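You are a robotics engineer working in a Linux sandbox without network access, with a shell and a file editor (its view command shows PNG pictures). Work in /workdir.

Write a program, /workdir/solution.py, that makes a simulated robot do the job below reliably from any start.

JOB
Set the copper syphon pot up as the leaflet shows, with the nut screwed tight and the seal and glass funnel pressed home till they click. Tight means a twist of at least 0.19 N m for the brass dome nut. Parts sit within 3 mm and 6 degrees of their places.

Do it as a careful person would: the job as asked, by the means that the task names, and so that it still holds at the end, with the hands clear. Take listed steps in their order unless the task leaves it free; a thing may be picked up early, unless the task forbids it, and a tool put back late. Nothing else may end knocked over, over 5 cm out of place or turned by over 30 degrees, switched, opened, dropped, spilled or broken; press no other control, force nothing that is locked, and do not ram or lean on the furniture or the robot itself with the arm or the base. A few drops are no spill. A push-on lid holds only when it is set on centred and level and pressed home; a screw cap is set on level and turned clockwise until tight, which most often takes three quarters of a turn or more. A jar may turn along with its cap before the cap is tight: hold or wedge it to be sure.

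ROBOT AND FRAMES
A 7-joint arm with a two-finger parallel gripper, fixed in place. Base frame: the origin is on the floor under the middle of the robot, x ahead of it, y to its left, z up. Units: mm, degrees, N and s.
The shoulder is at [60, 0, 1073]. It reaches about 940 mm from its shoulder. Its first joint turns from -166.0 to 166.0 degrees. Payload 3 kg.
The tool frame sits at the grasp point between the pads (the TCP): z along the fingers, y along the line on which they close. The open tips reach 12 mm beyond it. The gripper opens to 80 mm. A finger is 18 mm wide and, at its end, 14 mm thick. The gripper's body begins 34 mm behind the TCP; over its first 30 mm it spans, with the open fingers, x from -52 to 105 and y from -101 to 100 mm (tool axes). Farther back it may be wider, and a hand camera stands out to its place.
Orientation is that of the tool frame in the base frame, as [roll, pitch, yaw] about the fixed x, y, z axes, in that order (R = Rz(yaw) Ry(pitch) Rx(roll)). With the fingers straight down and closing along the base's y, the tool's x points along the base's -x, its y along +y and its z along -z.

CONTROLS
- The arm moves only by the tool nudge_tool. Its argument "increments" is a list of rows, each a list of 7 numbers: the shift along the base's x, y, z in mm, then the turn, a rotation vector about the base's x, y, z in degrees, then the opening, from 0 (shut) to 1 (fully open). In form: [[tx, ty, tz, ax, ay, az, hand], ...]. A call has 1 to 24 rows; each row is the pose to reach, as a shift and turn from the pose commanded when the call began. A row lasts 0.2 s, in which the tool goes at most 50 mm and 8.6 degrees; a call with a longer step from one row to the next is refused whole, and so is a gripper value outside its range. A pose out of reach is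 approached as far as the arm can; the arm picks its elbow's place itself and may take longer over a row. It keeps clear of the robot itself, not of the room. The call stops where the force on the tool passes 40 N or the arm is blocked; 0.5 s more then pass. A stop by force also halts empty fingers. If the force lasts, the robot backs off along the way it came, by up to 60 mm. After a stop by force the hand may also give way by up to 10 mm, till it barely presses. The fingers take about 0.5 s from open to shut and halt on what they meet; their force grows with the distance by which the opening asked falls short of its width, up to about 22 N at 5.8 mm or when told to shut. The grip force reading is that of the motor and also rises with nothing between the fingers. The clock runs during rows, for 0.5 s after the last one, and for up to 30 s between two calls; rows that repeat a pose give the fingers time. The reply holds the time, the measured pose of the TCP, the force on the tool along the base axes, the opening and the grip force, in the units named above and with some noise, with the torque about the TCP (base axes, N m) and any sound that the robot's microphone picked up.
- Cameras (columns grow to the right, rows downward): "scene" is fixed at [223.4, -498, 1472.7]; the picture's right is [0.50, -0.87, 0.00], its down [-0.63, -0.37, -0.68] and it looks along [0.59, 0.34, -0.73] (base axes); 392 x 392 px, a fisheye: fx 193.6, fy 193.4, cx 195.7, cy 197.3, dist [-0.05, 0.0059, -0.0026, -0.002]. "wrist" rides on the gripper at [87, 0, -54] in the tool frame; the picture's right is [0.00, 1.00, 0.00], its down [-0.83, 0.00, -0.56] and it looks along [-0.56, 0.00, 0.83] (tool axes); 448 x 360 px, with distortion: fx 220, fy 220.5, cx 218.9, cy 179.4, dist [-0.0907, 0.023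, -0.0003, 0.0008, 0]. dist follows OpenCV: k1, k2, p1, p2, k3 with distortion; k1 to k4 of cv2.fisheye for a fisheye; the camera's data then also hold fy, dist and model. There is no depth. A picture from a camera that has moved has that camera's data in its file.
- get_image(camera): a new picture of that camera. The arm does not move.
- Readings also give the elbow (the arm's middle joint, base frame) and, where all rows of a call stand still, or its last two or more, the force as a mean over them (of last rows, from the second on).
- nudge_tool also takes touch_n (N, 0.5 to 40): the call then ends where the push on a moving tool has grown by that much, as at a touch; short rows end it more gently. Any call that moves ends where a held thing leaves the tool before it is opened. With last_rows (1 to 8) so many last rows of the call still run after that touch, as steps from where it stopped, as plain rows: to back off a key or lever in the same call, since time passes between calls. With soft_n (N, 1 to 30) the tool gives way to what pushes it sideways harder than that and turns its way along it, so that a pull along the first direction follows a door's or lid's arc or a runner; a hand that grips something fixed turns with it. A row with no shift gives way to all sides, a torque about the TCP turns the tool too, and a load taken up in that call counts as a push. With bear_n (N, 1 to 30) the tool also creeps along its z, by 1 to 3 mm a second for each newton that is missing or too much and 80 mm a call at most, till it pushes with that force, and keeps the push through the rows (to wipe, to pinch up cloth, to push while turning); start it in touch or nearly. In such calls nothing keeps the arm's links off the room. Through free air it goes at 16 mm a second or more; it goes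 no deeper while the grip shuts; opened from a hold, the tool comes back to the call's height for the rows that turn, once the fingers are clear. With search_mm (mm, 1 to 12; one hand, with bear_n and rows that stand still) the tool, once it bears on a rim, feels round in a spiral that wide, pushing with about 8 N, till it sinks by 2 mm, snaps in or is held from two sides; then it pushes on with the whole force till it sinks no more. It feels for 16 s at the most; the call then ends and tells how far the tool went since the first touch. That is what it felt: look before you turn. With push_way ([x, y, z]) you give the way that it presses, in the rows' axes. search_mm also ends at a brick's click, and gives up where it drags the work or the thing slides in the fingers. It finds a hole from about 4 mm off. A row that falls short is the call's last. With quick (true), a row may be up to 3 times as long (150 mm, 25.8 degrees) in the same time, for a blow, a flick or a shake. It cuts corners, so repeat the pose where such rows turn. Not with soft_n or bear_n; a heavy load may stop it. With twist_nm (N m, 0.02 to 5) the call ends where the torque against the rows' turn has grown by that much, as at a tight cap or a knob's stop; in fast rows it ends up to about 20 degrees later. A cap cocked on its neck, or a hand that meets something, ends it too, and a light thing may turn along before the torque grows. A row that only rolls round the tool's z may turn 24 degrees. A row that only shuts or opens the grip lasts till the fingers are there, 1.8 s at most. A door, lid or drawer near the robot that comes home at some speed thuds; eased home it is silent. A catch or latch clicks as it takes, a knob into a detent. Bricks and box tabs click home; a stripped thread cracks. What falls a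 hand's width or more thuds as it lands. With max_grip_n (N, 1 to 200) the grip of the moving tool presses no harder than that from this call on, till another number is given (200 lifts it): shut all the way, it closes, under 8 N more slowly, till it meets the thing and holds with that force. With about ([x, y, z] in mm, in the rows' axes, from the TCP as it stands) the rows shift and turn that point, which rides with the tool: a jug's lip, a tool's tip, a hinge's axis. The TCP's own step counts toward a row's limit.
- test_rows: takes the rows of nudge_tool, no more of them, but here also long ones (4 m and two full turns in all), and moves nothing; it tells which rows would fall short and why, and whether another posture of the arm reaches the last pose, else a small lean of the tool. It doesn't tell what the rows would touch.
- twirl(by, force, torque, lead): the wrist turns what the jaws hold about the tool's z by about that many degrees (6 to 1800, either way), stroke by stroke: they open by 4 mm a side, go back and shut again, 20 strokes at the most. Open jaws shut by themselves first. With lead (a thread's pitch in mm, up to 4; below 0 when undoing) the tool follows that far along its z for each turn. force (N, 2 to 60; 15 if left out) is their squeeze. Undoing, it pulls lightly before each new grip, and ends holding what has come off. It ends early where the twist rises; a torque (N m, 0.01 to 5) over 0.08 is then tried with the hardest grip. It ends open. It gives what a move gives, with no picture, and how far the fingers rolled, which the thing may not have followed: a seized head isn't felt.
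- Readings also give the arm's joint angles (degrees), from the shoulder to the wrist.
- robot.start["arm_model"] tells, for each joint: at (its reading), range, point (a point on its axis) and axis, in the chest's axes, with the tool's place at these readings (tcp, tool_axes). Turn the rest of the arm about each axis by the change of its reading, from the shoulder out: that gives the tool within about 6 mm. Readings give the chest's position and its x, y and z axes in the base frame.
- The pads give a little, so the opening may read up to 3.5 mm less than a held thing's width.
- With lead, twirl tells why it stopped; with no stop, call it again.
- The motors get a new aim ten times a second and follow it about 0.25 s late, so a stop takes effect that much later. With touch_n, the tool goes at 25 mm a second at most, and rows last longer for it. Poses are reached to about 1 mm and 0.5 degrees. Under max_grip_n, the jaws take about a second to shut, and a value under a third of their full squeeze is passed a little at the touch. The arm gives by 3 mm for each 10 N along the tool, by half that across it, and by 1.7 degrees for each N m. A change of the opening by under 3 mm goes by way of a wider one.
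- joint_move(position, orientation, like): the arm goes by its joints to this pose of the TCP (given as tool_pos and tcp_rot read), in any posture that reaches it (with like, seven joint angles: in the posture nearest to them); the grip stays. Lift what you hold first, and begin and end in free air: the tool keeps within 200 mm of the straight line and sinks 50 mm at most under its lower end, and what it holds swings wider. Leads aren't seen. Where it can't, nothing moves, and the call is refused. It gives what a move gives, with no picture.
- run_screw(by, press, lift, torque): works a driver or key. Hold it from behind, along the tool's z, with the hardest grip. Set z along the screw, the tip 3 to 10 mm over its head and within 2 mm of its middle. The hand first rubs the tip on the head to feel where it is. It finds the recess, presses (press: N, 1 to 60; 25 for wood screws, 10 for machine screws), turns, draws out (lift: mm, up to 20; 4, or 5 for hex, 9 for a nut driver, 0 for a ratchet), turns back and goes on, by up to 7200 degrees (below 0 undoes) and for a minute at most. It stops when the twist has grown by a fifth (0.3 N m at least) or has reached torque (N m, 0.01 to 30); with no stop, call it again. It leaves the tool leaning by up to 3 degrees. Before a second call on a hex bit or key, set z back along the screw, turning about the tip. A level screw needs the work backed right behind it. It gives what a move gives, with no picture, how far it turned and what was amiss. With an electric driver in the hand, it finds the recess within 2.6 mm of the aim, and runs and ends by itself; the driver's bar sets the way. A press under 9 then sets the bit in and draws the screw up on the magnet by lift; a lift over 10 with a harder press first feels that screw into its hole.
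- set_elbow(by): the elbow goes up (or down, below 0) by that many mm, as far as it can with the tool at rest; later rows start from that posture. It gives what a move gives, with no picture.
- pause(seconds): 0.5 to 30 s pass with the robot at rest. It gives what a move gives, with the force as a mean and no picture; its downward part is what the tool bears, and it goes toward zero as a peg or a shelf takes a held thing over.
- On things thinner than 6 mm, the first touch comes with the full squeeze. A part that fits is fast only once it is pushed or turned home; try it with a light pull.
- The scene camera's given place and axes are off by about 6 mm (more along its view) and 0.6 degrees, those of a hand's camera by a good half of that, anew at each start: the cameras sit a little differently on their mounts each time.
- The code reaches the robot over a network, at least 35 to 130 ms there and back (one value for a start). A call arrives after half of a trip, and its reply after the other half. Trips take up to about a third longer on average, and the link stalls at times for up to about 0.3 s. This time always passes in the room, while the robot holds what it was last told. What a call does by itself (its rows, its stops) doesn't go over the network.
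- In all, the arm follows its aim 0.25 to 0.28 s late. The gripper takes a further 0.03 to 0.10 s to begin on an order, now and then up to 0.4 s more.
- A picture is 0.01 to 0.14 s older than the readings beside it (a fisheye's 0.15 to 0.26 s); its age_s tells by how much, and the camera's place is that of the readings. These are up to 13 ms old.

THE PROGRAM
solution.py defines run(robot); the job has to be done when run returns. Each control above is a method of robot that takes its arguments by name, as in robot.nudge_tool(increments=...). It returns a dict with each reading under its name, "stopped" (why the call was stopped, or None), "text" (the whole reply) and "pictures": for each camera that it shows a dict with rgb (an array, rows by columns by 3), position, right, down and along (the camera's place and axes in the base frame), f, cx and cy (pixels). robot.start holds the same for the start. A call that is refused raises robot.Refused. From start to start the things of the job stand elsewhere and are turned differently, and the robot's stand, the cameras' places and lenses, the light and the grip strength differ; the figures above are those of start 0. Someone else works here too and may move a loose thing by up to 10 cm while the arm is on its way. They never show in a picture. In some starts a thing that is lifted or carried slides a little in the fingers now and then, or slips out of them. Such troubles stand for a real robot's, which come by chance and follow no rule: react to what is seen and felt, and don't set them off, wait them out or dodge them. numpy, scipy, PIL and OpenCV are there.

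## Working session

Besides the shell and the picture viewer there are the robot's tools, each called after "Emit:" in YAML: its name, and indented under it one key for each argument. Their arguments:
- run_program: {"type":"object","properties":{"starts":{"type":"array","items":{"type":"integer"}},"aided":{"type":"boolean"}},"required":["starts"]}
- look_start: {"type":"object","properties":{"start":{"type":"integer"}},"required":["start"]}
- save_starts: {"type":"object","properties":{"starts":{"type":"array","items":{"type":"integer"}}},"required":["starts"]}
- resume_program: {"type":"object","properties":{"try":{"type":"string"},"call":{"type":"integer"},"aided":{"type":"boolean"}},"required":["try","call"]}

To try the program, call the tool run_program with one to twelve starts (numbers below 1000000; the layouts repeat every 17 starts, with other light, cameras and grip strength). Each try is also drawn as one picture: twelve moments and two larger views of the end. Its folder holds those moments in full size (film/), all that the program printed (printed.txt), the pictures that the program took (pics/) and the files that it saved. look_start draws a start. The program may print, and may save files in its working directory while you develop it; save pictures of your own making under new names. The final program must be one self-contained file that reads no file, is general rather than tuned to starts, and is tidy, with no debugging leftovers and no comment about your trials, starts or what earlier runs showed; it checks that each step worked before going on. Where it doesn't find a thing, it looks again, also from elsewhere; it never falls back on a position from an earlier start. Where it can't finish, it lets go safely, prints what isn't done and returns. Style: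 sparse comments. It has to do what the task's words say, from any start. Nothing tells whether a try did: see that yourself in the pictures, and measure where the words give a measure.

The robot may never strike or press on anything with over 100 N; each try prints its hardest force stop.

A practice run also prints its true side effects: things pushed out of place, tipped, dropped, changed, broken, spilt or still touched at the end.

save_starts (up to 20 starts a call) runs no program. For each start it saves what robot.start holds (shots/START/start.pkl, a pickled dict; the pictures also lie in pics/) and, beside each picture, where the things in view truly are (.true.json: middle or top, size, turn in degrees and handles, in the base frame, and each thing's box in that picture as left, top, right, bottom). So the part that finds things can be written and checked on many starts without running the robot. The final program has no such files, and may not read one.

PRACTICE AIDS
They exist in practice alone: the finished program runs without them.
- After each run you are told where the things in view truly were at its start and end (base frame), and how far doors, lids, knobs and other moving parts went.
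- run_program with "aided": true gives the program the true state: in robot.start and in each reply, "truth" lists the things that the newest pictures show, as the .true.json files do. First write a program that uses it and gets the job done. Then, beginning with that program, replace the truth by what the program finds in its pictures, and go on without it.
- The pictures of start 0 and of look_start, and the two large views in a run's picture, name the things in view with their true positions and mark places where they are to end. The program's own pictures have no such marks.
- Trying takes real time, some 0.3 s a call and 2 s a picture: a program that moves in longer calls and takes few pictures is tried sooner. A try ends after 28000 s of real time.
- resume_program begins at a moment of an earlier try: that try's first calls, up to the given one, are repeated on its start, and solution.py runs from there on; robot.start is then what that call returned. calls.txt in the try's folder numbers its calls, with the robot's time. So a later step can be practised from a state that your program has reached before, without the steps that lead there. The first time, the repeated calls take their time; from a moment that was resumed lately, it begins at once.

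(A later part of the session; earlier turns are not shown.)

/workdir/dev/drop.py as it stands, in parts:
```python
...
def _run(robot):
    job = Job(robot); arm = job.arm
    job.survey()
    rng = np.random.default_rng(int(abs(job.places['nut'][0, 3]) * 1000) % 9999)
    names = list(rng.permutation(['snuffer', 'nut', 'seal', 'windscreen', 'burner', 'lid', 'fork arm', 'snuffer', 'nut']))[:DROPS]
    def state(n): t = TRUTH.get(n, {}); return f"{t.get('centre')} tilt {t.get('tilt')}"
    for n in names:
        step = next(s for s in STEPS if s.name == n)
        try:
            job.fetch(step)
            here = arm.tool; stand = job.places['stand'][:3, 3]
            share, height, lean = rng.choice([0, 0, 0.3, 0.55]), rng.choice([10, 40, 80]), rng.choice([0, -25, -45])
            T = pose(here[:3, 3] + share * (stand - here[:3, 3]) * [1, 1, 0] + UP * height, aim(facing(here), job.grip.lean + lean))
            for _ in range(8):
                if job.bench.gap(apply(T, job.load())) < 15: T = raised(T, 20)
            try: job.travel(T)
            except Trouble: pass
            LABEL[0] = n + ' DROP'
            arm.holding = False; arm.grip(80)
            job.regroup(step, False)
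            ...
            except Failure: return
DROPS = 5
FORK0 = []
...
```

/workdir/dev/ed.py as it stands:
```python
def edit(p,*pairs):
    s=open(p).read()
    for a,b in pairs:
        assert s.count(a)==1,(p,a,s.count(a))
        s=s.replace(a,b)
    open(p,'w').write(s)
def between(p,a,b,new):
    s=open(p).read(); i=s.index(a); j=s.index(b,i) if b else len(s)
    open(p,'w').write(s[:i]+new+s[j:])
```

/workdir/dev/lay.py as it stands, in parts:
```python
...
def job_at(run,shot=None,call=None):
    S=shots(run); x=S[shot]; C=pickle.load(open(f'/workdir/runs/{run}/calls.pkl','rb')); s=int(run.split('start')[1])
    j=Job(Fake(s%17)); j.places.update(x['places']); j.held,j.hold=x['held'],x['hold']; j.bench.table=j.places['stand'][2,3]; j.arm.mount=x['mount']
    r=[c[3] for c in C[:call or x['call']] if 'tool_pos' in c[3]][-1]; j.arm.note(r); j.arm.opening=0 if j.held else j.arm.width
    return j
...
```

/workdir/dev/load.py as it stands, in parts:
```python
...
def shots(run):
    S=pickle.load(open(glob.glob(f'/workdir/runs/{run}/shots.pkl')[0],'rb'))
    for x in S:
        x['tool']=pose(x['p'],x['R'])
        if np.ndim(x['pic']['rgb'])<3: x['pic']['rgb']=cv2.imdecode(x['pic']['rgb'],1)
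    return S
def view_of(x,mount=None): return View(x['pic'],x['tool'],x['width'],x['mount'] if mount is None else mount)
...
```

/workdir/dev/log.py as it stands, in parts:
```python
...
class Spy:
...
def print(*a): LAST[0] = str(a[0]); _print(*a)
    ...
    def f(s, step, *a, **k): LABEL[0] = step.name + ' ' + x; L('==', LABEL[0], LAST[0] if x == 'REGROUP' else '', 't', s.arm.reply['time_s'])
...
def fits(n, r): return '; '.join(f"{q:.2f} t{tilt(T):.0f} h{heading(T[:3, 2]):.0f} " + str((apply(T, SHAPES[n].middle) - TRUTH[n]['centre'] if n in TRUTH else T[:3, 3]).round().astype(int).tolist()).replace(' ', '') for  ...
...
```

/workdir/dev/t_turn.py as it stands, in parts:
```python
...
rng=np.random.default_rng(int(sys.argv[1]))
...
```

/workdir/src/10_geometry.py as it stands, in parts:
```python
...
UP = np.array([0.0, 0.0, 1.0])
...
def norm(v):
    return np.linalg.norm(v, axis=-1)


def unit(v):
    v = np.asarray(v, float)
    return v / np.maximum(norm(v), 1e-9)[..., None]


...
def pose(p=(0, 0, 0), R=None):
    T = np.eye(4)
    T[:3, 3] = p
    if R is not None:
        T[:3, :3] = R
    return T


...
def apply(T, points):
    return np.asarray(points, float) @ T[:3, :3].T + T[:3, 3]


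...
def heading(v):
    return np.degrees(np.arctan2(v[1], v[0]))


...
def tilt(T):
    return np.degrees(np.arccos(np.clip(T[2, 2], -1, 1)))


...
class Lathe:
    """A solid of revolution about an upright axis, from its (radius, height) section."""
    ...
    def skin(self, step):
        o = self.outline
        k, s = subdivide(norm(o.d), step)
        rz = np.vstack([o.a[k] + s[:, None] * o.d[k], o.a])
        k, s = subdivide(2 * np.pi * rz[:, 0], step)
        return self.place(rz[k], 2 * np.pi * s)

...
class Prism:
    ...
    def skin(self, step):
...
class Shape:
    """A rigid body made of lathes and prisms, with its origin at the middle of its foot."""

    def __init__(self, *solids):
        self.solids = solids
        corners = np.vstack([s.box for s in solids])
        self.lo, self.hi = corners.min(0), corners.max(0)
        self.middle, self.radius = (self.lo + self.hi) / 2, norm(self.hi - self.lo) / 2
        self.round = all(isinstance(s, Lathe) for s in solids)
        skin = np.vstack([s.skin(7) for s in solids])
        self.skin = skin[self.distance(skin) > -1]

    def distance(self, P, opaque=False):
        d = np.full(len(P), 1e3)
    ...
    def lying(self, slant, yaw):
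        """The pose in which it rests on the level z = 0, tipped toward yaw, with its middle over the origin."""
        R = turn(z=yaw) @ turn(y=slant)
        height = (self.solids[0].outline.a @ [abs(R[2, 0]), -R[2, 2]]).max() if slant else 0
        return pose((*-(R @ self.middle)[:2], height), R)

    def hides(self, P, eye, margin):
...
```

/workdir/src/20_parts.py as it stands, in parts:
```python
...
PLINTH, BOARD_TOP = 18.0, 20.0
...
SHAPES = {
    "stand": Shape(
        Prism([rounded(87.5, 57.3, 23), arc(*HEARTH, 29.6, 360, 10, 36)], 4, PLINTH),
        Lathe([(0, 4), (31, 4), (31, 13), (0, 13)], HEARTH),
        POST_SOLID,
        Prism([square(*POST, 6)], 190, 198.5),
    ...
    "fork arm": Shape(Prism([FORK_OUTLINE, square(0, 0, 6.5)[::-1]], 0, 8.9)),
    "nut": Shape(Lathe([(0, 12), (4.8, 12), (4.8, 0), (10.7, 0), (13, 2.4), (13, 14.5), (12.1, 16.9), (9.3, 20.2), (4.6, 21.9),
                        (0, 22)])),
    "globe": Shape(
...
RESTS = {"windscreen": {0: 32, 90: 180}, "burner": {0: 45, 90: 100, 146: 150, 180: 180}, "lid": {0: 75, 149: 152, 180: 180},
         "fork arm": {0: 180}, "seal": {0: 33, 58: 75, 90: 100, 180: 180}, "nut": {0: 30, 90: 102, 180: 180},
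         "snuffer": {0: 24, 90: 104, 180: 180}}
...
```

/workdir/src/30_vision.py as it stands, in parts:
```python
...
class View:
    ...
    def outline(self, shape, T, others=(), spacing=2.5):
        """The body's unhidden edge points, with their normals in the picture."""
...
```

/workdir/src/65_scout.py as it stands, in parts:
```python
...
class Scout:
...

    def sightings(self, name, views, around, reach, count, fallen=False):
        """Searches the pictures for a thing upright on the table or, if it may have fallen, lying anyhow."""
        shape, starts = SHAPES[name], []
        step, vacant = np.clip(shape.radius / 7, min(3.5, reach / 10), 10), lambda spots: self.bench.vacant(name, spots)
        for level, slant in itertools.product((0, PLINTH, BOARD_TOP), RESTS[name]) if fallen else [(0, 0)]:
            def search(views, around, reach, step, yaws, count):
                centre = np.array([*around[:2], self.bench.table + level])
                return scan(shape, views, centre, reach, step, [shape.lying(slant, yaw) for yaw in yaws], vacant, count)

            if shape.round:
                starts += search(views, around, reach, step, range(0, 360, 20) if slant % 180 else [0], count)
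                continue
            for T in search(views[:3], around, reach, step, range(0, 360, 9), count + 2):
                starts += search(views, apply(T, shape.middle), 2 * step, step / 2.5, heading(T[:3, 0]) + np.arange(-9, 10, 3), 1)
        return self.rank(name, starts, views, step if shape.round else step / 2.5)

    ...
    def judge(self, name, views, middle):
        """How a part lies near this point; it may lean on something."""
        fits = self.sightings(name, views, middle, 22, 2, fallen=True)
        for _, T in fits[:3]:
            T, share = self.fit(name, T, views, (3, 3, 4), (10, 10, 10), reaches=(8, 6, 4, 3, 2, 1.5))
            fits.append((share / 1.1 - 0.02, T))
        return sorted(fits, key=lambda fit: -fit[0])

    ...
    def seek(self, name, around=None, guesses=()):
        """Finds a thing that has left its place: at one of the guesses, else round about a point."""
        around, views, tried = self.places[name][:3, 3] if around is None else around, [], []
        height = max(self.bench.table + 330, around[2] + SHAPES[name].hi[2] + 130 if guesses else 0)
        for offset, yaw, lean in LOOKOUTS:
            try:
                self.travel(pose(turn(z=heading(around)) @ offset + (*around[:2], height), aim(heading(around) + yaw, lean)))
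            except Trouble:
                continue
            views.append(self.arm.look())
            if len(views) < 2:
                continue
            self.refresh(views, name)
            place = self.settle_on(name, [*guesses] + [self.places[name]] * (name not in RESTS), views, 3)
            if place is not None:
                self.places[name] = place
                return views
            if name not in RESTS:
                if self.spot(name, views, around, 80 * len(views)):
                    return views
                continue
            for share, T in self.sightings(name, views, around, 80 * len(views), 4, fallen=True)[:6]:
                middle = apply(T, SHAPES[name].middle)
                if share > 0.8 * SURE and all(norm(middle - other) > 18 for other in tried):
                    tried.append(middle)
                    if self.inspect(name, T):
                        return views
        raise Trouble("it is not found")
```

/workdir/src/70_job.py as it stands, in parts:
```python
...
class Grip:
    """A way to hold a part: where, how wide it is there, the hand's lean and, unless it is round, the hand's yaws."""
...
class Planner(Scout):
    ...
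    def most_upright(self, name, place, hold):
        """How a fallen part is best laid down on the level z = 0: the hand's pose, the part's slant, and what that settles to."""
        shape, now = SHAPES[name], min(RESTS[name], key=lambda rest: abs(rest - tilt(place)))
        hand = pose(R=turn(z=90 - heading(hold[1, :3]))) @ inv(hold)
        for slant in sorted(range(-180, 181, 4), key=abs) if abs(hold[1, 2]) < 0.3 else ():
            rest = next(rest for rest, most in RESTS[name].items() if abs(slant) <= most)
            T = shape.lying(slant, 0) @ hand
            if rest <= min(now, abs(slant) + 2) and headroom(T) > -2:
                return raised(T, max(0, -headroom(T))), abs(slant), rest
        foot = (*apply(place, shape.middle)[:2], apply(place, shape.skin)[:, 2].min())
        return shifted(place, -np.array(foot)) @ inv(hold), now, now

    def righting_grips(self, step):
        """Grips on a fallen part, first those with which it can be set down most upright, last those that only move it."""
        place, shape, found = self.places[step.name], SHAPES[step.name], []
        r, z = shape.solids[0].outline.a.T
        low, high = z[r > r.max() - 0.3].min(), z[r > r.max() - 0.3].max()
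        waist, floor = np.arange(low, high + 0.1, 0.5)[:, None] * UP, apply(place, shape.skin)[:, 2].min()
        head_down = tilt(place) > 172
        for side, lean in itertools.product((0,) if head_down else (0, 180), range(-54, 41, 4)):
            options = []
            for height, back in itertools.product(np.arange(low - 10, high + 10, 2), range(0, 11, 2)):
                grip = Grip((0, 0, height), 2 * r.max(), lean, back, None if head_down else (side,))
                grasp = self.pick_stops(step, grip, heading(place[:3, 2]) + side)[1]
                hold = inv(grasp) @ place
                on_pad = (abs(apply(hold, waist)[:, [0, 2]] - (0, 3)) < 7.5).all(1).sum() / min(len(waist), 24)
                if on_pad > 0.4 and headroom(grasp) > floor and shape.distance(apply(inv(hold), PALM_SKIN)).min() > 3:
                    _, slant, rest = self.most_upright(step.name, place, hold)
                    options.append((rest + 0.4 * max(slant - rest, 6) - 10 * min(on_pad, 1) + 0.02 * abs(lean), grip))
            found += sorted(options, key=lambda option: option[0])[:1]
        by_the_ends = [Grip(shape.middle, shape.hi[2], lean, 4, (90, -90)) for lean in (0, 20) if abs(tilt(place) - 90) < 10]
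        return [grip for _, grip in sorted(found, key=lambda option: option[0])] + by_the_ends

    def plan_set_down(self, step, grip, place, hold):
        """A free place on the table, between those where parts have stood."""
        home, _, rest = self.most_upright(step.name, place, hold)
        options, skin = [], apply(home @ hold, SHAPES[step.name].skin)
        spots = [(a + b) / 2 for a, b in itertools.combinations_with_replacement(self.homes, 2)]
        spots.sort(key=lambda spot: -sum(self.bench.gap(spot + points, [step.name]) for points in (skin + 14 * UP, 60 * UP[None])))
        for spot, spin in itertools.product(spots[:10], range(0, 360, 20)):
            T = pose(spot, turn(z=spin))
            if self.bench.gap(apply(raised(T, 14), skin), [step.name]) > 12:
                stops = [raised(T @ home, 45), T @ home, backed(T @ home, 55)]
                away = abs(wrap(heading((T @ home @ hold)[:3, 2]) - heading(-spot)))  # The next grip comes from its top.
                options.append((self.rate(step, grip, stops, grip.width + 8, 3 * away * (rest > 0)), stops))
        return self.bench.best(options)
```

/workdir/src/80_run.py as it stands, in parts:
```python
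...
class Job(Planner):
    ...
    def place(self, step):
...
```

View /workdir/tmp/s.png

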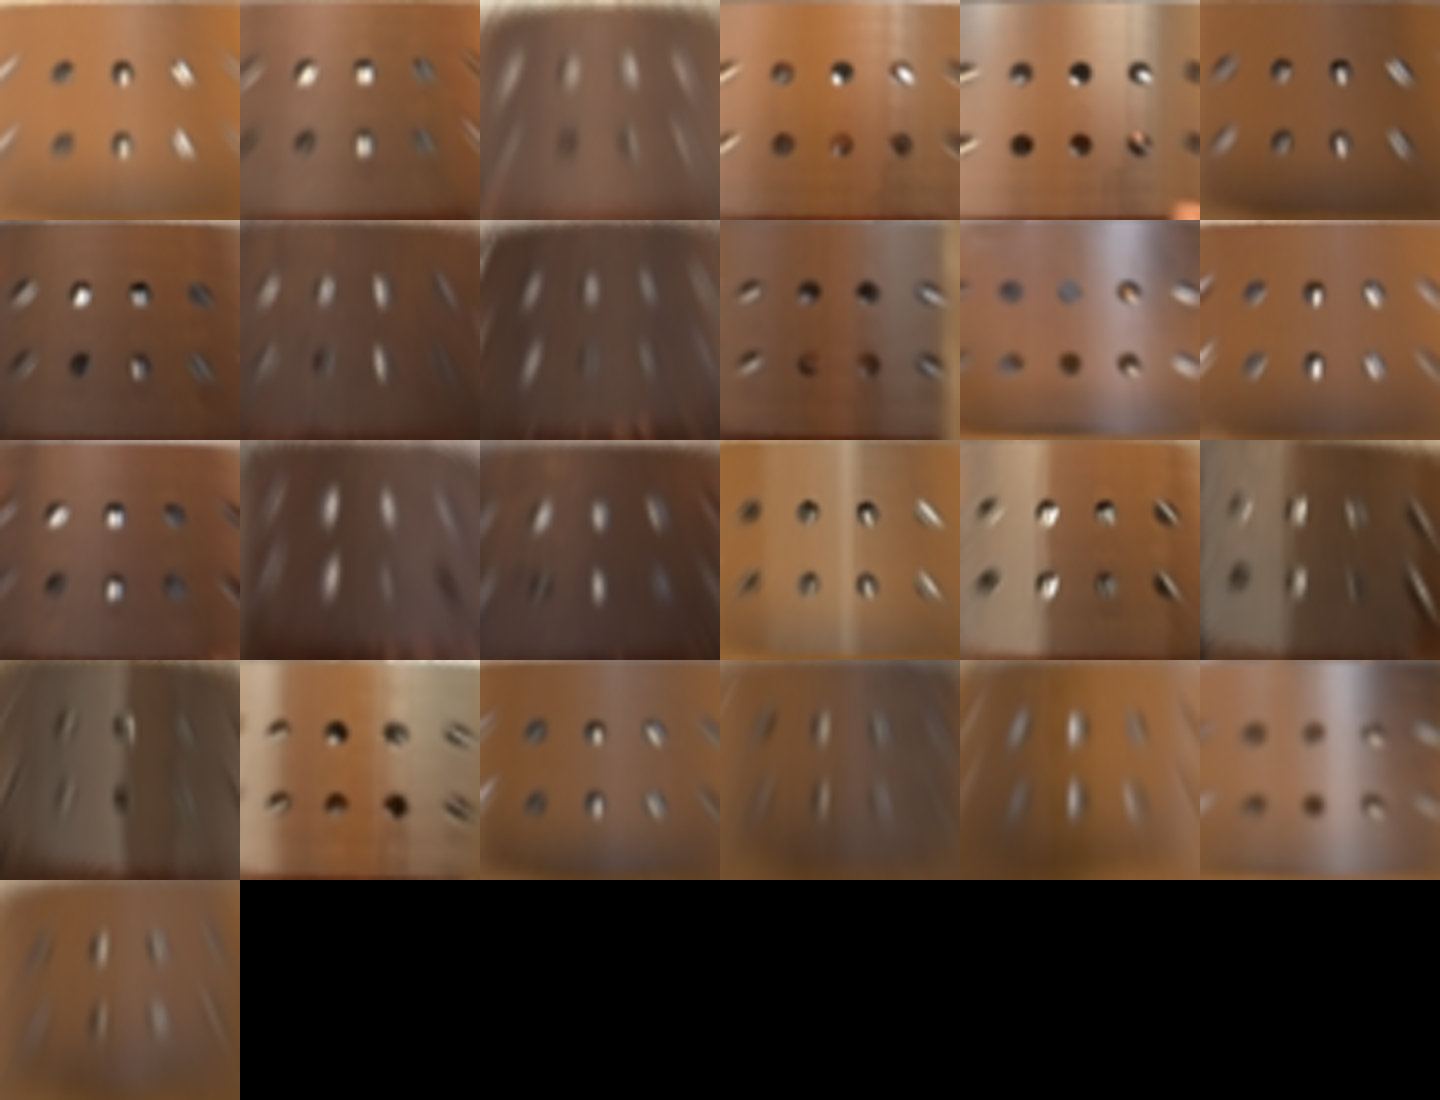

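```bash
cd /workdir && cat > tmp/e.py <<'E'
exec(open('dev/ed.py').read())
edit('src/10_geometry.py',
('''    """A rigid body made of lathes and prisms, with its origin at the middle of its foot."""

    def __init__(self, *solids):
        self.solids = solids
''','''    """A rigid body made of lathes and prisms, with its origin at the middle of its foot; its core is what it rests on."""

    def __init__(self, *solids, core=None):
        self.solids, self.core = solids, core or solids[0]
        self.hull = self.core.skin(4)
'''),
('''        height = (self.solids[0].outline.a @ [abs(R[2, 0]), -R[2, 2]]).max() if slant else 0
        return pose((*-(R @ self.middle)[:2], height), R)
''','''        return pose((*-(R @ self.middle)[:2], -(self.hull @ R[2]).min() if slant else 0), R)
'''))
edit('src/20_parts.py',
('''(4.6, 21.9),
                        (0, 22)])),''','''(4.6, 21.9),
                        (0, 22)]), core=Lathe([(0, 0), (9, 0), (9, 12), (13, 12), (13, 17), (9, 22), (0, 22)])),'''),
('"nut": {0: 30, 90: 102, 180: 180}','"nut": {0: 30, 72: 82, 90: 102, 180: 180}'))
edit('src/65_scout.py',
('''    def sightings(self, name, views, around, reach, count, fallen=False):
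        """Searches the pictures for a thing upright on the table or, if it may have fallen, lying anyhow."""''',
'''    def sightings(self, name, views, around, reach, count, slants=None):
        """Searches the pictures for a thing upright on the table or, given slants, fallen anywhere."""'''),
("itertools.product((0, PLINTH, BOARD_TOP), RESTS[name]) if fallen else [(0, 0)]","itertools.product((0, PLINTH, BOARD_TOP), slants) if slants else [(0, 0)]"),
('''        fits = self.sightings(name, views, middle, 22, 2, fallen=True)
        for _, T in fits[:3]:
''','''        fits = self.sightings(name, views, middle, 22, 2, RESTS[name])
        leaning = self.sightings(name, views, middle, 22, 1, range(18, 180, 18) if SHAPES[name].round else (-18, -9, 9, 18))
        for _, T in fits[:3] + leaning[:3]:
'''),
("80 * len(views), 4, fallen=True)","80 * len(views), 4, RESTS[name])"))
edit('src/70_job.py',
("apply(place, shape.skin)[:, 2].min())\n        return","apply(place, shape.hull)[:, 2].min())\n        return"),
("r, z = shape.solids[0].outline.a.T","r, z = shape.core.outline.a.T"),
("* UP, apply(place, shape.skin)[:, 2].min()","* UP, apply(place, shape.hull)[:, 2].min()"),
("options, skin = [], apply(home @ hold, SHAPES[step.name].skin)","options, skin = [], apply(home @ hold, SHAPES[step.name].hull)"))
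E
python3 tmp/e.py; cat dev/t_turn.py; cat dev/lay.py
```

```text
exec(open('/workdir/dev/lay.py').read())
rng=np.random.default_rng(int(sys.argv[1]))
for trial in range(int(sys.argv[2])):
    s=rng.integers(17); j=Job(Fake(s)); W=j.places; W.update(layout(s)); j.homes=[W[n][:3,3] for n in ON_TABLE]; arm=j.arm; out=[]
    n=rng.choice(sys.argv[3:] or ['burner','snuffer','snuffer','windscreen','nut','nut','seal','lid']); st=next(x for x in STEPS if x.name==n)
    for x in STEPS[:STEPS.index(st)]: W[x.name]=j.seat(x)
    slant=int(rng.choice(list(RESTS[n])[1:])); h=int(rng.integers(360)); home=W[n][:3,3]
    for _ in range(100):
        W[n]=shifted(SHAPES[n].lying(slant,h),home+np.r_[rng.normal(0,30,2),0])
        if j.bench.gap(apply(raised(W[n],5),SHAPES[n].skin),[n])>4: break
    arm.tool=pose((480,470,1220),aim(45)); arm.joints=ch.postures(arm.tool)[0]
    def go(*stops,**k):
        q=j.bench.trace([arm.tool,*stops],arm.joints)[1]
        if q is None: raise Trouble('go')
        arm.tool,arm.joints=stops[-1],q
    def swing(q): arm.joints=q; arm.tool=ch.forward(q)[0]; out.append('S')
    arm.go,arm.swing=go,swing; t=time.time()
    out.append(f'{n} {slant} at {W[n][:2,3].round()} h{wrap(h-heading(home)):.0f}:')
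    try:
        for k in range(5):
            m,g,stops=j.plan(st)
            if stops is None: raise Trouble('no plan')
            if tilt(W[n])<ASKEW: out.append(f'OK{m:.0f}'); break
            arm.opening=arm.width=g.wide; j.travel(*stops); go(*stops[1:])
            j.hold=j.expected_hold(st,g,stops[1]); j.held=n; O=W.pop(n); arm.opening=arm.width=g.width
            m2,stops=j.plan_set_down(st,g,O,j.hold); j.travel(*stops); go(*stops[1:]); j.held=None
            T=stops[1]@j.hold; _,sl,rest=j.most_upright(n,O,j.hold); W[n]=shifted(SHAPES[n].lying(rest,heading(T[:3,2])),(*apply(T,SHAPES[n].middle)[:2],750))
            out.append(f'[{g.yaws} l{g.lean} m{m:.0f}/{m2:.0f} ->{sl}/{rest}]')
    except Trouble as e: out.append(f'FAIL {e}')
    print(s,f'{time.time()-t:.0f}s',*out,flush=True)
exec(open('/workdir/dev/load.py').read())
import json
def layout(s):
    t={x['name']:x for c in('wrist','scene') for x in json.load(open(f'/workdir/shots/{s}/pics/000_{c}.true.json'))['things']}
    W=true_poses(t.values()); g=W['globe']; R=g[:3,:3]
    W['board']=pose(g[:3,3]-R@np.array(ON_BOARD['globe']),R)
    for k,v in ON_BOARD.items(): W[k]=W['board']@pose(v)
    W['stand']=pose((535,493,750),turn(z=-45)); return W
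class Fake:
    def __init__(s,n): s.start=pickle.load(open(f'/workdir/shots/{n}/start.pkl','rb'))
ch=Chain(Fake(0).start)
def job_at(run,shot=None,call=None):
    S=shots(run); x=S[shot]; C=pickle.load(open(f'/workdir/runs/{run}/calls.pkl','rb')); s=int(run.split('start')[1])
    j=Job(Fake(s%17)); j.places.update(x['places']); j.held,j.hold=x['held'],x['hold']; j.bench.table=j.places['stand'][2,3]; j.arm.mount=x['mount']
    r=[c[3] for c in C[:call or x['call']] if 'tool_pos' in c[3]][-1]; j.arm.note(r); j.arm.opening=0 if j.held else j.arm.width
    return j
def why(j,stops):
    b,load,A,q=j.bench,j.load(),j.arm.tool,j.arm.joints
    print('from',A[:3,3].round(),round(facing(A)),q.round(),'to',[T[:3,3].round() for T in stops],round(facing(stops[0])),'gaps',round(b.gap(apply(A,load)),1),round(b.gap(apply(stops[0],load)),1))
    t=time.time(); d=b.route(A,q,stops,load); print(' direct',d is not None)
    if d is None:
        way,high=b.change_posture(A,q,stops,load); print(' up',way[-1][:3,3].round(),'swing to',high.round(),j.arm.chain.forward(high)[0][:3,3].round(),f'{time.time()-t:.0f}s')
```

```bash
cd /workdir && cat > dev/t_judge.py <<'E'
exec(open('dev/lay.py').read())
import re
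for run in sys.argv[1:]:
  for d in sorted(glob.glob(f'runs/{run}*')):
    r=d.split('/')[1]; S=shots(r); seq=[]
    for l in open(d+'/log.txt'):
        if ' shot ' in l: seq.append(int(l.split()[-1]))
        m=re.search(r'\] judge (.*?) (\d+|None) ([\d.]+) t(\d+)',l)
        if m:
            n=m[1]; x=S[seq[-1]]; j=job_at(r,seq[-1]); mid=apply(x['places'][n],SHAPES[n].middle)
            ks=[k for k in seq[-3:] if norm(S[k]['places'][n]-x['places'][n]).max()<1e-6]
            t=time.time(); f=j.judge(n,[view_of(S[k]) for k in ks],mid); tr=x['truth'][n]
            print(r[-2:],ks,n,tr['tilt'],'was',m[3],m[4],'|','; '.join(f"{q:.2f} t{tilt(T):.0f} h{heading(T[:3,2]):.0f} {norm(apply(T,SHAPES[n].middle)-tr['centre']):.0f}" for q,T in f[:5]),f'{time.time()-t:.1f}s',flush=True)
E
nproc; (python3 dev/t_judge.py 035_start46 035_start48 > tmp/j1.txt &  python3 dev/t_judge.py 035_start47 035_start49 > tmp/j2.txt & python3 dev/t_turn.py 5 8 nut > tmp/j3.txt; wait); cat tmp/j[123].txt
```

```text
2
46 [10, 11] nut 71 was 0.41 16 | 0.55 t72 h6 0; 0.50 t70 h8 0; 0.50 t70 h8 0; 0.49 t57 h2 1; 0.46 t40 h-133 3 14.7s
46 [10, 11, 12] nut 71 was 0.37 0 | 0.51 t72 h7 0; 0.48 t70 h8 1; 0.48 t70 h8 1; 0.48 t70 h8 1; 0.40 t42 h-132 3 19.3s
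46 [14, 15] nut 71 was 0.16 5 | 0.32 t62 h46 61; 0.18 t65 h47 89; 0.16 t5 h-52 59; 0.14 t104 h46 60; 0.13 t98 h39 59 14.2s
46 [17, 18] nut 71 was 0.22 5 | 0.29 t53 h-17 150; 0.26 t54 h-159 150; 0.24 t72 h-165 157; 0.24 t72 h-16 150; 0.23 t32 h-18 150 15.5s
46 [17, 18, 19] nut 71 was 0.21 90 | 0.23 t41 h-77 156; 0.21 t17 h-62 158; 0.20 t90 h-160 151; 0.20 t46 h-56 150; 0.19 t0 h0 155 21.1s
46 [23, 24] nut 71 was 0.42 102 | 0.53 t72 h6 0; 0.49 t70 h8 0; 0.49 t70 h8 0; 0.48 t57 h2 1; 0.43 t43 h-128 3 14.4s
46 [25, 26] nut 71 was 0.21 2 | 0.24 t45 h-3 154; 0.23 t34 h21 154; 0.23 t68 h-16 154; 0.23 t72 h-165 156; 0.22 t11 h-160 151 15.6s
46 [28, 29] nut 71 was 0.15 13 | 0.33 t62 h46 83; 0.16 t65 h47 97; 0.15 t21 h-10 60; 0.15 t13 h15 60; 0.11 t92 h47 60 15.1s
46 [35, 36] windscreen 180 was 0.66 0 | 0.66 t0 h0 0; 0.62 t0 h-139 1; 0.48 t177 h173 1; 0.35 t7 h96 4; 0.23 t89 h171 15 7.9s
46 [40, 41] windscreen 180 was 0.60 0 | 0.60 t0 h0 0; 0.60 t0 h-166 1; 0.58 t0 h-151 1; 0.56 t180 h32 1; 0.27 t90 h87 1 8.6s
46 [49, 50] seal 57 was 0.65 58 | 0.65 t58 h29 1; 0.65 t58 h29 1; 0.62 t58 h29 0; 0.24 t38 h31 2; 0.24 t58 h31 11 8.5s
47 [10, 11] fork arm 0 was 0.67 0 | 0.67 t0 h0 0; 0.59 t0 h-97 0; 0.59 t0 h-94 0; 0.59 t0 h-107 1; 0.37 t0 h0 10 8.3s
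47 [19, 20] windscreen 25 was 0.25 11 | 0.64 t25 h-1 1; 0.63 t25 h-1 1; 0.63 t155 h179 1; 0.25 t11 h-30 12; 0.24 t90 h-102 12 8.3s
47 [19, 20, 21] windscreen 25 was 0.22 90 | 0.60 t25 h-1 1; 0.60 t25 h-1 1; 0.60 t155 h179 1; 0.22 t90 h-78 10; 0.21 t0 h0 13 10.5s
47 [22, 23] windscreen 25 was 0.16 0 | 0.33 t123 h-135 138; 0.26 t51 h45 135; 0.26 t129 h-135 135; 0.16 t0 h0 138; 0.16 t5 h-17 137 15.5s
47 [22, 23, 24] windscreen 25 was 0.16 90 | 0.20 t129 h-135 133; 0.18 t161 h-69 115; 0.16 t90 h45 111; 0.15 t51 h45 132; 0.14 t89 h46 112 22.2s
47 [25, 26] windscreen 25 was 0.19 93 | 0.26 t74 h140 106; 0.25 t156 h-136 112; 0.23 t24 h42 113; 0.19 t93 h122 113; 0.18 t90 h119 113 13.0s
47 [25, 26, 27] windscreen 25 was 0.16 90 | 0.16 t163 h-101 115; 0.16 t17 h79 115; 0.16 t90 h120 112; 0.15 t94 h120 112; 0.15 t94 h120 112 16.1s
47 [40, 41] burner 180 was 0.17 90 | 0.17 t65 h46 2776; 0.17 t90 h40 2768; 0.12 t146 h19 2775; 0.12 t180 h0 2779; 0.12 t127 h-134 2781 16.2s
47 [43, 44] burner 180 was 0.16 90 | 0.26 t83 h16 2558; 0.20 t65 h20 2565; 0.16 t90 h4 2574; 0.15 t142 h-163 2577; 0.15 t146 h-178 2578 8.0s
47 [43, 44, 45] burner 180 was 0.12 97 | 0.17 t164 h156 2553; 0.17 t157 h-117 2547; 0.17 t85 h24 2565; 0.11 t96 h17 2574; 0.08 t0 h0 2583 11.7s
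49 [10, 11] nut 0 was 0.61 0 | 0.61 t0 h0 0; 0.54 t2 h-12 0; 0.51 t9 h63 0; 0.46 t58 h114 2; 0.42 t67 h139 2 14.3s
49 [19, 20] fork arm 0 was 0.79 0 | 0.79 t0 h0 1; 0.71 t0 h82 1; 0.70 t0 h78 1; 0.61 t1 h104 1; 0.44 t0 h0 9 9.8s
49 [28, 29] windscreen 0 was 0.78 0 | 0.78 t0 h0 0; 0.69 t0 h-100 0; 0.34 t172 h27 5; 0.26 t90 h-87 6; 0.23 t70 h138 12 5.7s
49 [37, 38] burner 180 was 0.71 180 | 0.71 t180 h0 0; 0.65 t179 h-98 0; 0.36 t155 h127 2; 0.36 t154 h127 2; 0.35 t123 h72 6 5.6s
11 65s nut 180 at [437. 408.] h-34: S S [None l30 m7/-2 ->100/90] [(180,) l30 m4/2 ->4/0] OK18
13 115s nut 180 at [439. 413.] h-26: S S [None l30 m7/-2 ->100/90] S [(0,) l-50 m-1/3 ->8/0] OK18
2 19s nut 72 at [420. 452.] h-49: [(180,) l-14 m-2/1 ->28/0] OK18
0 4s nut 90 at [465. 637.] h-94: FAIL no plan
14 23s nut 180 at [464. 386.] h133: [None l30 m6/-1 ->100/90] [(180,) l30 m5/2 ->4/0] OK18
1 4s nut 72 at [455. 471.] h-124: FAIL no plan
11 14s nut 72 at [459. 409.] h-163: S [(180,) l14 m18/2 ->4/0] OK18
11 27s nut 90 at [459. 365.] h1: [(0,) l-2 m18/14 ->72/72] [(180,) l14 m18/2 ->4/0] OK18Traceback (most recent call last):
  File "/workdir/dev/t_judge.py", line 11, in <module>
    ks=[k for k in seq[-3:] if norm(S[k]['places'][n]-x['places'][n]).max()<1e-6]
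                                    ~~~~~~~~~~~~~~^^^
KeyError: 'seal'
Traceback (most recent call last):
  File "/workdir/dev/t_judge.py", line 11, in <module>
    ks=[k for k in seq[-3:] if norm(S[k]['places'][n]-x['places'][n]).max()<1e-6]
                                    ~~~~~~~~~~~~~~^^^
KeyError: 'burner'
```

```bash
cd /workdir && cat > tmp/e.py <<'E'
exec(open('dev/ed.py').read())
edit('src/65_scout.py',
('''        leaning = self.sightings(name, views, middle, 22, 1, range(18, 180, 18) if SHAPES[name].round else (-18, -9, 9, 18))
        for _, T in fits[:3] + leaning[:3]:
''','''        leaning = range(18, max(RESTS[name]), 18) if SHAPES[name].round else (-18, -9, 9, 18)
        for _, T in fits[:3] + self.sightings(name, views, middle, 22, 1, leaning)[:3]:
'''))
edit('src/70_job.py',
('''        by_the_ends = [Grip(shape.middle, shape.hi[2], lean, 4, (90, -90)) for lean in (0, 20) if abs(tilt(place) - 90) < 10]
''','''        length = np.ptp(apply(place, shape.hull)[:, :2] @ unit(place[:2, 2]))
        by_the_ends = [Grip(shape.middle, length, lean, 4, (90, -90)) for lean in (0, 20, -20) if abs(tilt(place) - 90) < 22]
'''))
edit('dev/drop.py',
("DROPS = 5","Planner.plan_place = lambda s, *a: (10, None)\nDROPS = 5"),
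("rng.choice([0, -25, -45])","rng.choice([0, -20, -35])"),
("names = list(rng.permutation(['snuffer', 'nut', 'seal', 'windscreen', 'burner', 'lid', 'fork arm', 'snuffer', 'nut']))[:DROPS]","names = list(rng.permutation(['snuffer', 'nut', 'lid', 'snuffer', 'nut', 'lid', 'snuffer']))[:DROPS]"))
E
python3 tmp/e.py; python3 dev/t_turn.py 5 6 nut & python3 dev/t_turn.py 7 10 snuffer; wait; dev/build.sh dev/log.py dev/drop.py
```

```text
16 28s snuffer 180 at [433. 387.] h-157: [None l-54 m2/1 ->96/90] S [(180,) l30 m5/2 ->8/0] OK17
11 42s nut 180 at [437. 408.] h-34: S S [None l30 m7/-2 ->100/90] [(180,) l30 m4/2 ->4/0] OK18
15 16s snuffer 90 at [446. 352.] h71: S [(180,) l30 m4/2 ->8/0] OK17
8 38s snuffer 180 at [411. 449.] h2: [None l-54 m2/-1 ->96/90] [(90, -90) l0 m17/16 ->90/90] S [(180,) l30 m6/1 ->8/0] OK17
13 77s nut 180 at [439. 413.] h-26: S S [None l30 m7/-2 ->100/90] S [(0,) l-50 m-1/3 ->8/0] OK18
13 42s snuffer 90 at [482. 306.] h64: [(90, -90) l0 m18/16 ->90/90] S S [(180,) l30 m5/1 ->8/0] OK17
2 17s nut 72 at [420. 452.] h-49: [(180,) l-14 m-2/1 ->28/0] OK18
0 4s nut 90 at [465. 637.] h-94: FAIL no plan
8 39s snuffer 180 at [390. 420.] h164: [None l-54 m2/-1 ->96/90] [(90, -90) l0 m17/16 ->90/90] S [(180,) l30 m6/1 ->8/0] OK17
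14 25s nut 180 at [464. 386.] h133: [None l30 m6/-1 ->100/90] [(180,) l30 m5/2 ->4/0] OK18
1 4s nut 72 at [455. 471.] h-124: FAIL no plan
9 40s snuffer 180 at [445. 270.] h-171: [None l-54 m3/2 ->96/90] S S [(180,) l30 m6/3 ->8/0] OK17
14 46s snuffer 90 at [476. 440.] h-94: [(90, -90) l0 m10/16 ->90/90] S S [(180,) l30 m6/1 ->8/0] OK17
10 31s snuffer 90 at [433. 334.] h150: S S [(180,) l26 m13/2 ->12/0] OK17
13 49s snuffer 180 at [431. 331.] h122: S [None l-54 m3/1 ->96/90] S S [(180,) l30 m5/1 ->8/0] OK17
8 13s snuffer 90 at [402. 455.] h24: [(180,) l14 m12/1 ->24/0] OK17
1758 solution.py
```

Emit:
run_program:
  starts: [50,51,52,53]
  aided: true

```text
start 50: the program ran to its end; ended at 1196 s after 369 calls; force stops 0; side effects: vac snuffer on the floor; picture: runs/036_start50/film.png
truly, at the start (base frame, mm): copper spirit burner middle [630.0, 381.0, 769.0], turned -46.0 degrees; steel snuffer middle [441.0, 414.0, 761.0], turned -56.0 degrees; steel windscreen middle [687.0, 279.0, 777.0], turned -26.0 degrees; copper fork arm middle [314.0, 561.0, 754.0], turned -61.0 degrees; collared glass globe middle [384.0, 660.0, 818.0], turned -51.0 degrees; white cloth filter middle [277.0, 769.0, 803.0], turned -51.0 degrees; copper syphon lid middle [762.0, 377.0, 764.0], turned -39.0 degrees; red rubber seal middle [533.0, 304.0, 760.0], turned -59.0 degrees; small glass funnel middle [347.0, 758.0, 877.0], turned -51.0 degrees
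truly, at the end (base frame, mm): copper spirit burner middle [630.0, 381.0, 769.0], turned -46.0 degrees; steel windscreen middle [687.0, 279.0, 777.0], turned -26.0 degrees; copper fork arm middle [314.0, 561.0, 754.0], turned -61.0 degrees; collared glass globe middle [384.0, 660.0, 818.0], turned -51.0 degrees; copper syphon lid middle [764.0, 377.0, 764.0], turned -39.0 degrees; red rubber seal middle [533.0, 304.0, 760.0], turned -59.0 degrees; leaflet middle [870.0, 490.0, 883.0], turned -46.0 degrees; walnut syphon stand middle [535.0, 493.0, 854.0], turned -45.0 degrees
nut: dropped (0.3, 80, 0) -> [436.0, 472.0, 761.0] tilt 0; found tilt 0 err [0.4, 0.6, 0.0] tilt 0.0/0
   held err [1.0, 1.0, -0.9] tilt 0.3/1
snuffer: FAILED it is not found [148.0, 231.0, 12.0] tilt 161
lid: dropped (0.0, 40, -35) -> [762.0, 377.0, 764.0] tilt 0; found tilt 0 err [0.6, -0.0, -0.4] tilt 0.0/0
   held err [0.2, -0.1, -0.5] tilt 0.1/0
snuffer: FAILED no clear way [148.0, 231.0, 12.0] tilt 161
lid: dropped (0.0, 10, -20) -> [765.0, 376.0, 764.0] tilt 0; found tilt 0 err [0.0, 0.4, -0.4] tilt 0.0/0
   held err [-0.5, -0.3, -0.5] tilt 0.5/0

start 51: the program ran to its end; ended at 1102 s after 380 calls; force stops 0; side effects: vac snuffer on the floor; picture: runs/036_start51/film.png
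truly, at the start (base frame, mm): copper spirit burner middle [637.0, 396.0, 769.0], turned -35.0 degrees; steel snuffer middle [492.0, 338.0, 761.0], turned -68.0 degrees; steel windscreen middle [672.0, 263.0, 777.0], turned -36.0 degrees; copper fork arm middle [317.0, 611.0, 754.0], turned -32.0 degrees; collared glass globe middle [491.0, 700.0, 818.0], turned -25.0 degrees; white cloth filter middle [347.0, 751.0, 803.0], turned -25.0 degrees; copper syphon lid middle [757.0, 379.0, 764.0], turned -56.0 degrees; round handled stirrer middle [470.0, 763.0, 823.0], turned -25.0 degrees; red rubber seal middle [451.0, 400.0, 760.0], turned -37.0 degrees; small glass funnel middle [415.0, 772.0, 877.0], turned -25.0 degrees
truly, at the end (base frame, mm): copper spirit burner middle [637.0, 396.0, 769.0], turned -35.0 degrees; steel windscreen middle [672.0, 263.0, 777.0], turned -36.0 degrees; copper fork arm middle [317.0, 611.0, 754.0], turned -32.0 degrees; collared glass globe middle [491.0, 700.0, 818.0], turned -25.0 degrees; white cloth filter middle [347.0, 751.0, 803.0], turned -25.0 degrees; copper syphon lid middle [757.0, 379.0, 764.0], turned -56.0 degrees; round handled stirrer middle [470.0, 763.0, 823.0], turned -25.0 degrees; red rubber seal middle [437.0, 396.0, 760.0], turned -50.0 degrees; small glass funnel middle [415.0, 772.0, 877.0], turned -25.0 degrees
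snuffer: dropped (0.3, 80, -20) -> [425.0, 337.0, 761.0] tilt 0; found tilt 0 err [-0.1, 0.3, 0.5] tilt 0.0/0
   held err [0.1, 0.6, 0.1] tilt 0.4/0
nut: dropped (0.55, 40, -20) -> [427.0, 428.0, 762.0] tilt 74; found tilt 72 err [0.5, 0.1, -0.1] tilt 72.0/74
nut: FAILED the open hand met something [427.0, 428.0, 762.0] tilt 74
nut: dropped (0.55, 80, 0) -> [466.0, 489.0, 779.0] tilt 0; found tilt 0 err [0.3, -0.3, 0.0] tilt 0.0/0
nut: FAILED there is no room to take hold [466.0, 489.0, 779.0] tilt 0
snuffer: dropped (0.55, 40, -20) -> [466.0, 367.0, 760.0] tilt 89; found tilt 90 err [0.5, -0.2, -0.3] tilt 90.0/89
   held err [1.2, 0.2, -0.5] tilt 0.0/0
snuffer: FAILED it is not found [380.0, 251.0, 10.0] tilt 89

start 52: the program ran to its end; ended at 2114 s after 464 calls; force stops 0; side effects: vac snuffer on the floor; vac nut on the floor; picture: runs/036_start52/film.png
truly, at the start (base frame, mm): copper spirit burner middle [621.0, 379.0, 769.0], turned -47.0 degrees; white wick holder middle [367.0, 701.0, 775.0], turned -27.0 degrees; steel snuffer middle [462.0, 387.0, 761.0], turned -58.0 degrees; steel windscreen middle [675.0, 260.0, 777.0], turned -27.0 degrees; copper fork arm middle [306.0, 567.0, 754.0], turned -56.0 degrees; collared glass globe middle [443.0, 687.0, 818.0], turned -27.0 degrees; white cloth filter middle [300.0, 741.0, 803.0], turned -27.0 degrees; copper syphon lid middle [688.0, 444.0, 764.0], turned -44.0 degrees; round handled stirrer middle [423.0, 751.0, 823.0], turned -27.0 degrees; brass dome nut middle [424.0, 418.0, 761.0], turned -27.0 degrees; red rubber seal middle [504.0, 346.0, 760.0], turned -7.0 degrees; small glass funnel middle [368.0, 761.0, 877.0], turned -27.0 degrees; walnut syphon stand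 middle [535.0, 493.0, 854.0], turned -45.0 degrees
truly, at the end (base frame, mm): copper spirit burner middle [621.0, 379.0, 769.0], turned -47.0 degrees; white wick holder middle [367.0, 701.0, 775.0], turned -27.0 degrees; steel windscreen middle [675.0, 260.0, 777.0], turned -27.0 degrees; copper fork arm middle [306.0, 567.0, 754.0], turned -56.0 degrees; collared glass globe middle [443.0, 687.0, 818.0], turned -27.0 degrees; white cloth filter middle [300.0, 741.0, 803.0], turned -27.0 degrees; copper syphon lid middle [636.0, 461.0, 788.0], turned -82.0 degrees; round handled stirrer middle [423.0, 751.0, 823.0], turned -27.0 degrees; red rubber seal middle [504.0, 346.0, 760.0], turned -7.0 degrees; small glass funnel middle [368.0, 761.0, 877.0], turned -27.0 degrees; walnut syphon stand middle [535.0, 493.0, 854.0], turned -45.0 degrees; beech drying board middle [394.0, 725.0, 810.0], turned -27.0 degrees
nut: FAILED it is not found [383.0, 5.0, 12.0] tilt 74
snuffer: FAILED it is not found [-574.0, 386.0, 10.0] tilt 89
lid: FAILED it is not found [636.0, 461.0, 788.0] tilt 77
snuffer: FAILED it is not found [-574.0, 386.0, 10.0] tilt 89
snuffer: FAILED it is not found [-574.0, 386.0, 10.0] tilt 89

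start 53: the program ran to its end; ended at 1121 s after 310 calls; force stops 0; side effects: none; picture: runs/036_start53/film.png
truly, at the start (base frame, mm): copper spirit burner middle [621.0, 385.0, 769.0], turned -47.0 degrees; white wick holder middle [360.0, 691.0, 775.0], turned -28.0 degrees; steel snuffer middle [508.0, 354.0, 761.0], turned -40.0 degrees; steel windscreen middle [648.0, 289.0, 777.0], turned -8.0 degrees; copper fork arm middle [334.0, 553.0, 754.0], turned -34.0 degrees; collared glass globe middle [436.0, 676.0, 818.0], turned -28.0 degrees; white cloth filter middle [294.0, 733.0, 803.0], turned -28.0 degrees; copper syphon lid middle [692.0, 439.0, 764.0], turned -54.0 degrees; round handled stirrer middle [418.0, 740.0, 823.0], turned -28.0 degrees; brass dome nut middle [407.0, 473.0, 761.0], turned -68.0 degrees; red rubber seal middle [567.0, 338.0, 760.0], turned -49.0 degrees; small glass funnel middle [362.0, 751.0, 877.0], turned -28.0 degrees
truly, at the end (base frame, mm): copper spirit burner middle [621.0, 385.0, 769.0], turned -47.0 degrees; white wick holder middle [360.0, 691.0, 775.0], turned -28.0 degrees; steel windscreen middle [648.0, 289.0, 777.0], turned -8.0 degrees; copper fork arm middle [334.0, 553.0, 754.0], turned -34.0 degrees; collared glass globe middle [436.0, 676.0, 818.0], turned -28.0 degrees; white cloth filter middle [294.0, 733.0, 803.0], turned -28.0 degrees; copper syphon lid middle [692.0, 440.0, 764.0], turned -53.0 degrees; round handled stirrer middle [418.0, 740.0, 823.0], turned -28.0 degrees; brass dome nut middle [478.0, 483.0, 779.0], turned -68.0 degrees; red rubber seal middle [567.0, 338.0, 760.0], turned -49.0 degrees; small glass funnel middle [362.0, 751.0, 877.0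], turned -28.0 degrees; walnut syphon stand middle [535.0, 493.0, 854.0], turned -45.0 degrees; leaflet middle [900.0, 468.0, 883.0], turned -47.0 degrees; sponge middle [933.0, 693.0, 766.0]; vacuum flask middle [678.0, 835.0, 876.0], turned -45.0 degrees; beech drying board middle [388.0, 715.0, 810.0], turned -28.0 degrees
snuffer: FAILED it is not found [150.0, 106.0, 57.0] tilt 0
nut: dropped (0.55, 80, 0) -> [478.0, 483.0, 779.0] tilt 0; found tilt 0 err [0.0, 0.2, 0.0] tilt 0.0/0
nut: FAILED there is no room to take hold [478.0, 483.0, 779.0] tilt 0
snuffer: FAILED it is not found [150.0, 106.0, 57.0] tilt 0
lid: dropped (0.0, 40, -20) -> [675.0, 438.0, 764.0] tilt 0; found tilt 0 err [0.5, -0.2, -0.4] tilt 0.0/0
   held err [-0.1, 0.2, -0.3] tilt 0.0/0
lid: dropped (0.0, 80, -35) -> [690.0, 441.0, 764.0] tilt 0; found tilt 0 err [-0.4, 0.3, -0.4] tilt 0.0/0
   held err [0.2, -0.3, -0.8] tilt 0.5/0
```

```bash
cd /workdir && cat dev/slides.py | head -30; grep -l "slipped" runs/*/printed.txt | while read f; do echo $f $(grep -h slipped $f | tr '\n' ';'); done; grep -B12 -A3 "open hand met" runs/036_start51/log.txt | cut -c1-200; grep "lid" runs/036_start52/log.txt | cut -c1-230 | head -20
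```

```text
import pickle,glob,sys,numpy as np
for f in sorted(sum((glob.glob(f'/workdir/runs/{r}*/shots.pkl') for r in sys.argv[1:]),[])):
    S=pickle.load(open(f,'rb')); last=None; ev=[]; seen={}; touched=set()
    for x in S:
        h=x['held']
        if h: touched.add(h)
        for n,t in x['truth'].items():
            if n in seen and n not in touched and np.linalg.norm(np.array(t['centre'])-seen[n]['centre'])>12: ev.append(f"MOVED {n} in {x['name']} {np.linalg.norm(np.array(t['centre'])-seen[n]['centre']):.0f}")
            seen[n]=t
        if h and h in x['truth'] and x['truth'][h]['name'] in x['fresh']:
            d=x['R'].T@(np.array(x['truth'][h]['centre'])-x['p']); tl=x['truth'][h]['tilt']
            if last and last[0]==h and (np.linalg.norm(d-last[1])>2.2 or abs(tl-last[3])>2) and x['call']-last[2]<40: ev.append(f"{h} {x['call']} {(x['R']@(d-last[1])).round(1).tolist()} tilt {tl}")
            last=h,d,x['call'],tl
        elif not h: last=None
    if ev: print(f[14:25],'; '.join(ev[:7]))
runs/023_start7/printed.txt fork arm: it slipped out of the fingers;
runs/023_start9/printed.txt windscreen: it slipped out of the fingers;fork arm: it slipped out of the fingers;
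runs/027_start20/printed.txt fork arm: it slipped out of the fingers;fork arm: it slipped out of the fingers;
runs/027_start30/printed.txt snuffer: it slipped out of the fingers;
runs/027_start33/printed.txt lid: it slipped out of the fingers;
runs/034_start34/printed.txt lid: it slipped out of the fingers;
runs/034_start35/printed.txt nut: it slipped out of the fingers;
runs/034_start37/printed.txt snuffer: it slipped out of the fingers;
runs/034_start43/printed.txt fork arm: it slipped out of the fingers;nut: it slipped out of the fingers;
runs/034_start45/printed.txt burner: it slipped out of the fingers;
runs/035_start48/printed.txt nut: FAILED it slipped out of the fingers [431.0, 392.0, 761.0] tilt 0;
[101] see seal err [-0.3, -0.2, 0.0] tilt 0.0/0 q 0.66
[101] see snuffer err [0.3, 0.1, 0.5] tilt 0.0/0 q 0.48
[101] see nut NONE q 0.11 0.14
[101] sight nut 74 0.47 t0 h0 [2,1,-1]; 0.43 t72 h-20 [1,3,0]; 0.39 t72 h-41 [-77,167,0]; 0.38 t0 h0 [-79,169,-1]; 0.36 t90 h-121 [-76,167,1]
[103]   shot 19
[106]   shot 20
[107] judge nut 74 0.64 t72 h-22 [1,0,0]; 0.56 t72 h-22 [0,0,0]; 0.56 t72 h-22 [0,0,0]; 0.43 t63 h-17 [1,0,0]; 0.41 t90 h162 [-1,-3,1]
[107] ## nut: dropped (0.55, 40, -20) -> [427.0, 428.0, 762.0] tilt 74; found tilt 72 err [0.5, 0.1, -0.1] tilt 72.0/74
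[107] == nut pick  t 250.50
[111]   shot 21
[112] see nut err [0.3, -0.0, -0.1] tilt 72.0/74 q 0.53
[117]    nudge_tool {'touch_n': 4} [433.4, 425.6, 784.1] F [0.0, 0.3, 1.2] w 43.90 stopped in row 11: the force on the tool changed by as much as was ask  
[117] ## nut: FAILED the open hand met something [427.0, 428.0, 762.0] tilt 74
[120] == nut pick  t 291.70
[122]   shot 22
[123] see nut err [0.8, -0.3, -0.1] tilt 72.0/74 q 0.53
[20] sight lid 0 0.77 t0 h0 [1,0,0]; 0.42 t0 h0 [-363,95,0]; 0.35 t0 h0 [-184,-98,0]; 0.22 t0 h0 [-12,-12,0]; 0.20 t0 h0 [-419,138,0]
[30] see lid err [2.1, -0.3, -0.4] tilt 0.0/0 q 0.69
[58] see lid err [1.5, 0.1, -0.4] tilt 0.0/0 q 0.71
[88] see lid err [0.3, 0.3, -0.4] tilt 0.0/0 q 0.73
[103] see lid err [0.3, 0.2, -0.4] tilt 0.0/0 q 0.73
[138] see lid err [2.0, -0.1, -0.4] tilt 0.0/0 q 0.73
[173] see lid err [0.9, 0.1, -0.4] tilt 0.0/0 q 0.72
[201] see lid err [0.5, -0.0, -0.4] tilt 0.0/0 q 0.72
[237] == lid pick  t 1052.30
[243] see lid err [0.3, -0.2, -0.4] tilt 0.0/0 q 0.75
[251] == lid REGROUP  t 1079.60
[252] SEEK lid
[258] see lid NONE q 
[258] sight lid 77 0.24 t0 h0 [-124,85,-6]; 0.20 t180 h0 [-11,62,-24]; 0.20 t149 h-103 [-13,55,-22]; 0.17 t180 h0 [-146,-53,-24]; 0.17 t180 h0 [-27,79,-24]
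[262] see lid NONE q 
[262] sight lid 77 0.22 t0 h0 [-31,-4,-6]; 0.19 t180 h0 [-23,74,-24]; 0.18 t180 h0 [-11,61,-24]; 0.17 t149 h-140 [-45,56,-4]; 0.16 t149 h80 [-147,-51,-22]
[266] see lid NONE q 
[266] sight lid 77 0.25 t180 h0 [-292,68,-24]; 0.21 t0 h0 [-305,-91,-24]; 0.18 t180 h0 [-139,-59,-24]; 0.18 t149 h161 [-290,64,-22]; 0.16 t149 h-121 [6,331,-22]
[266] ## lid: FAILED it is not found [636.0, 461.0, 788.0] tilt 77
[278] see lid NONE q 0.07
```

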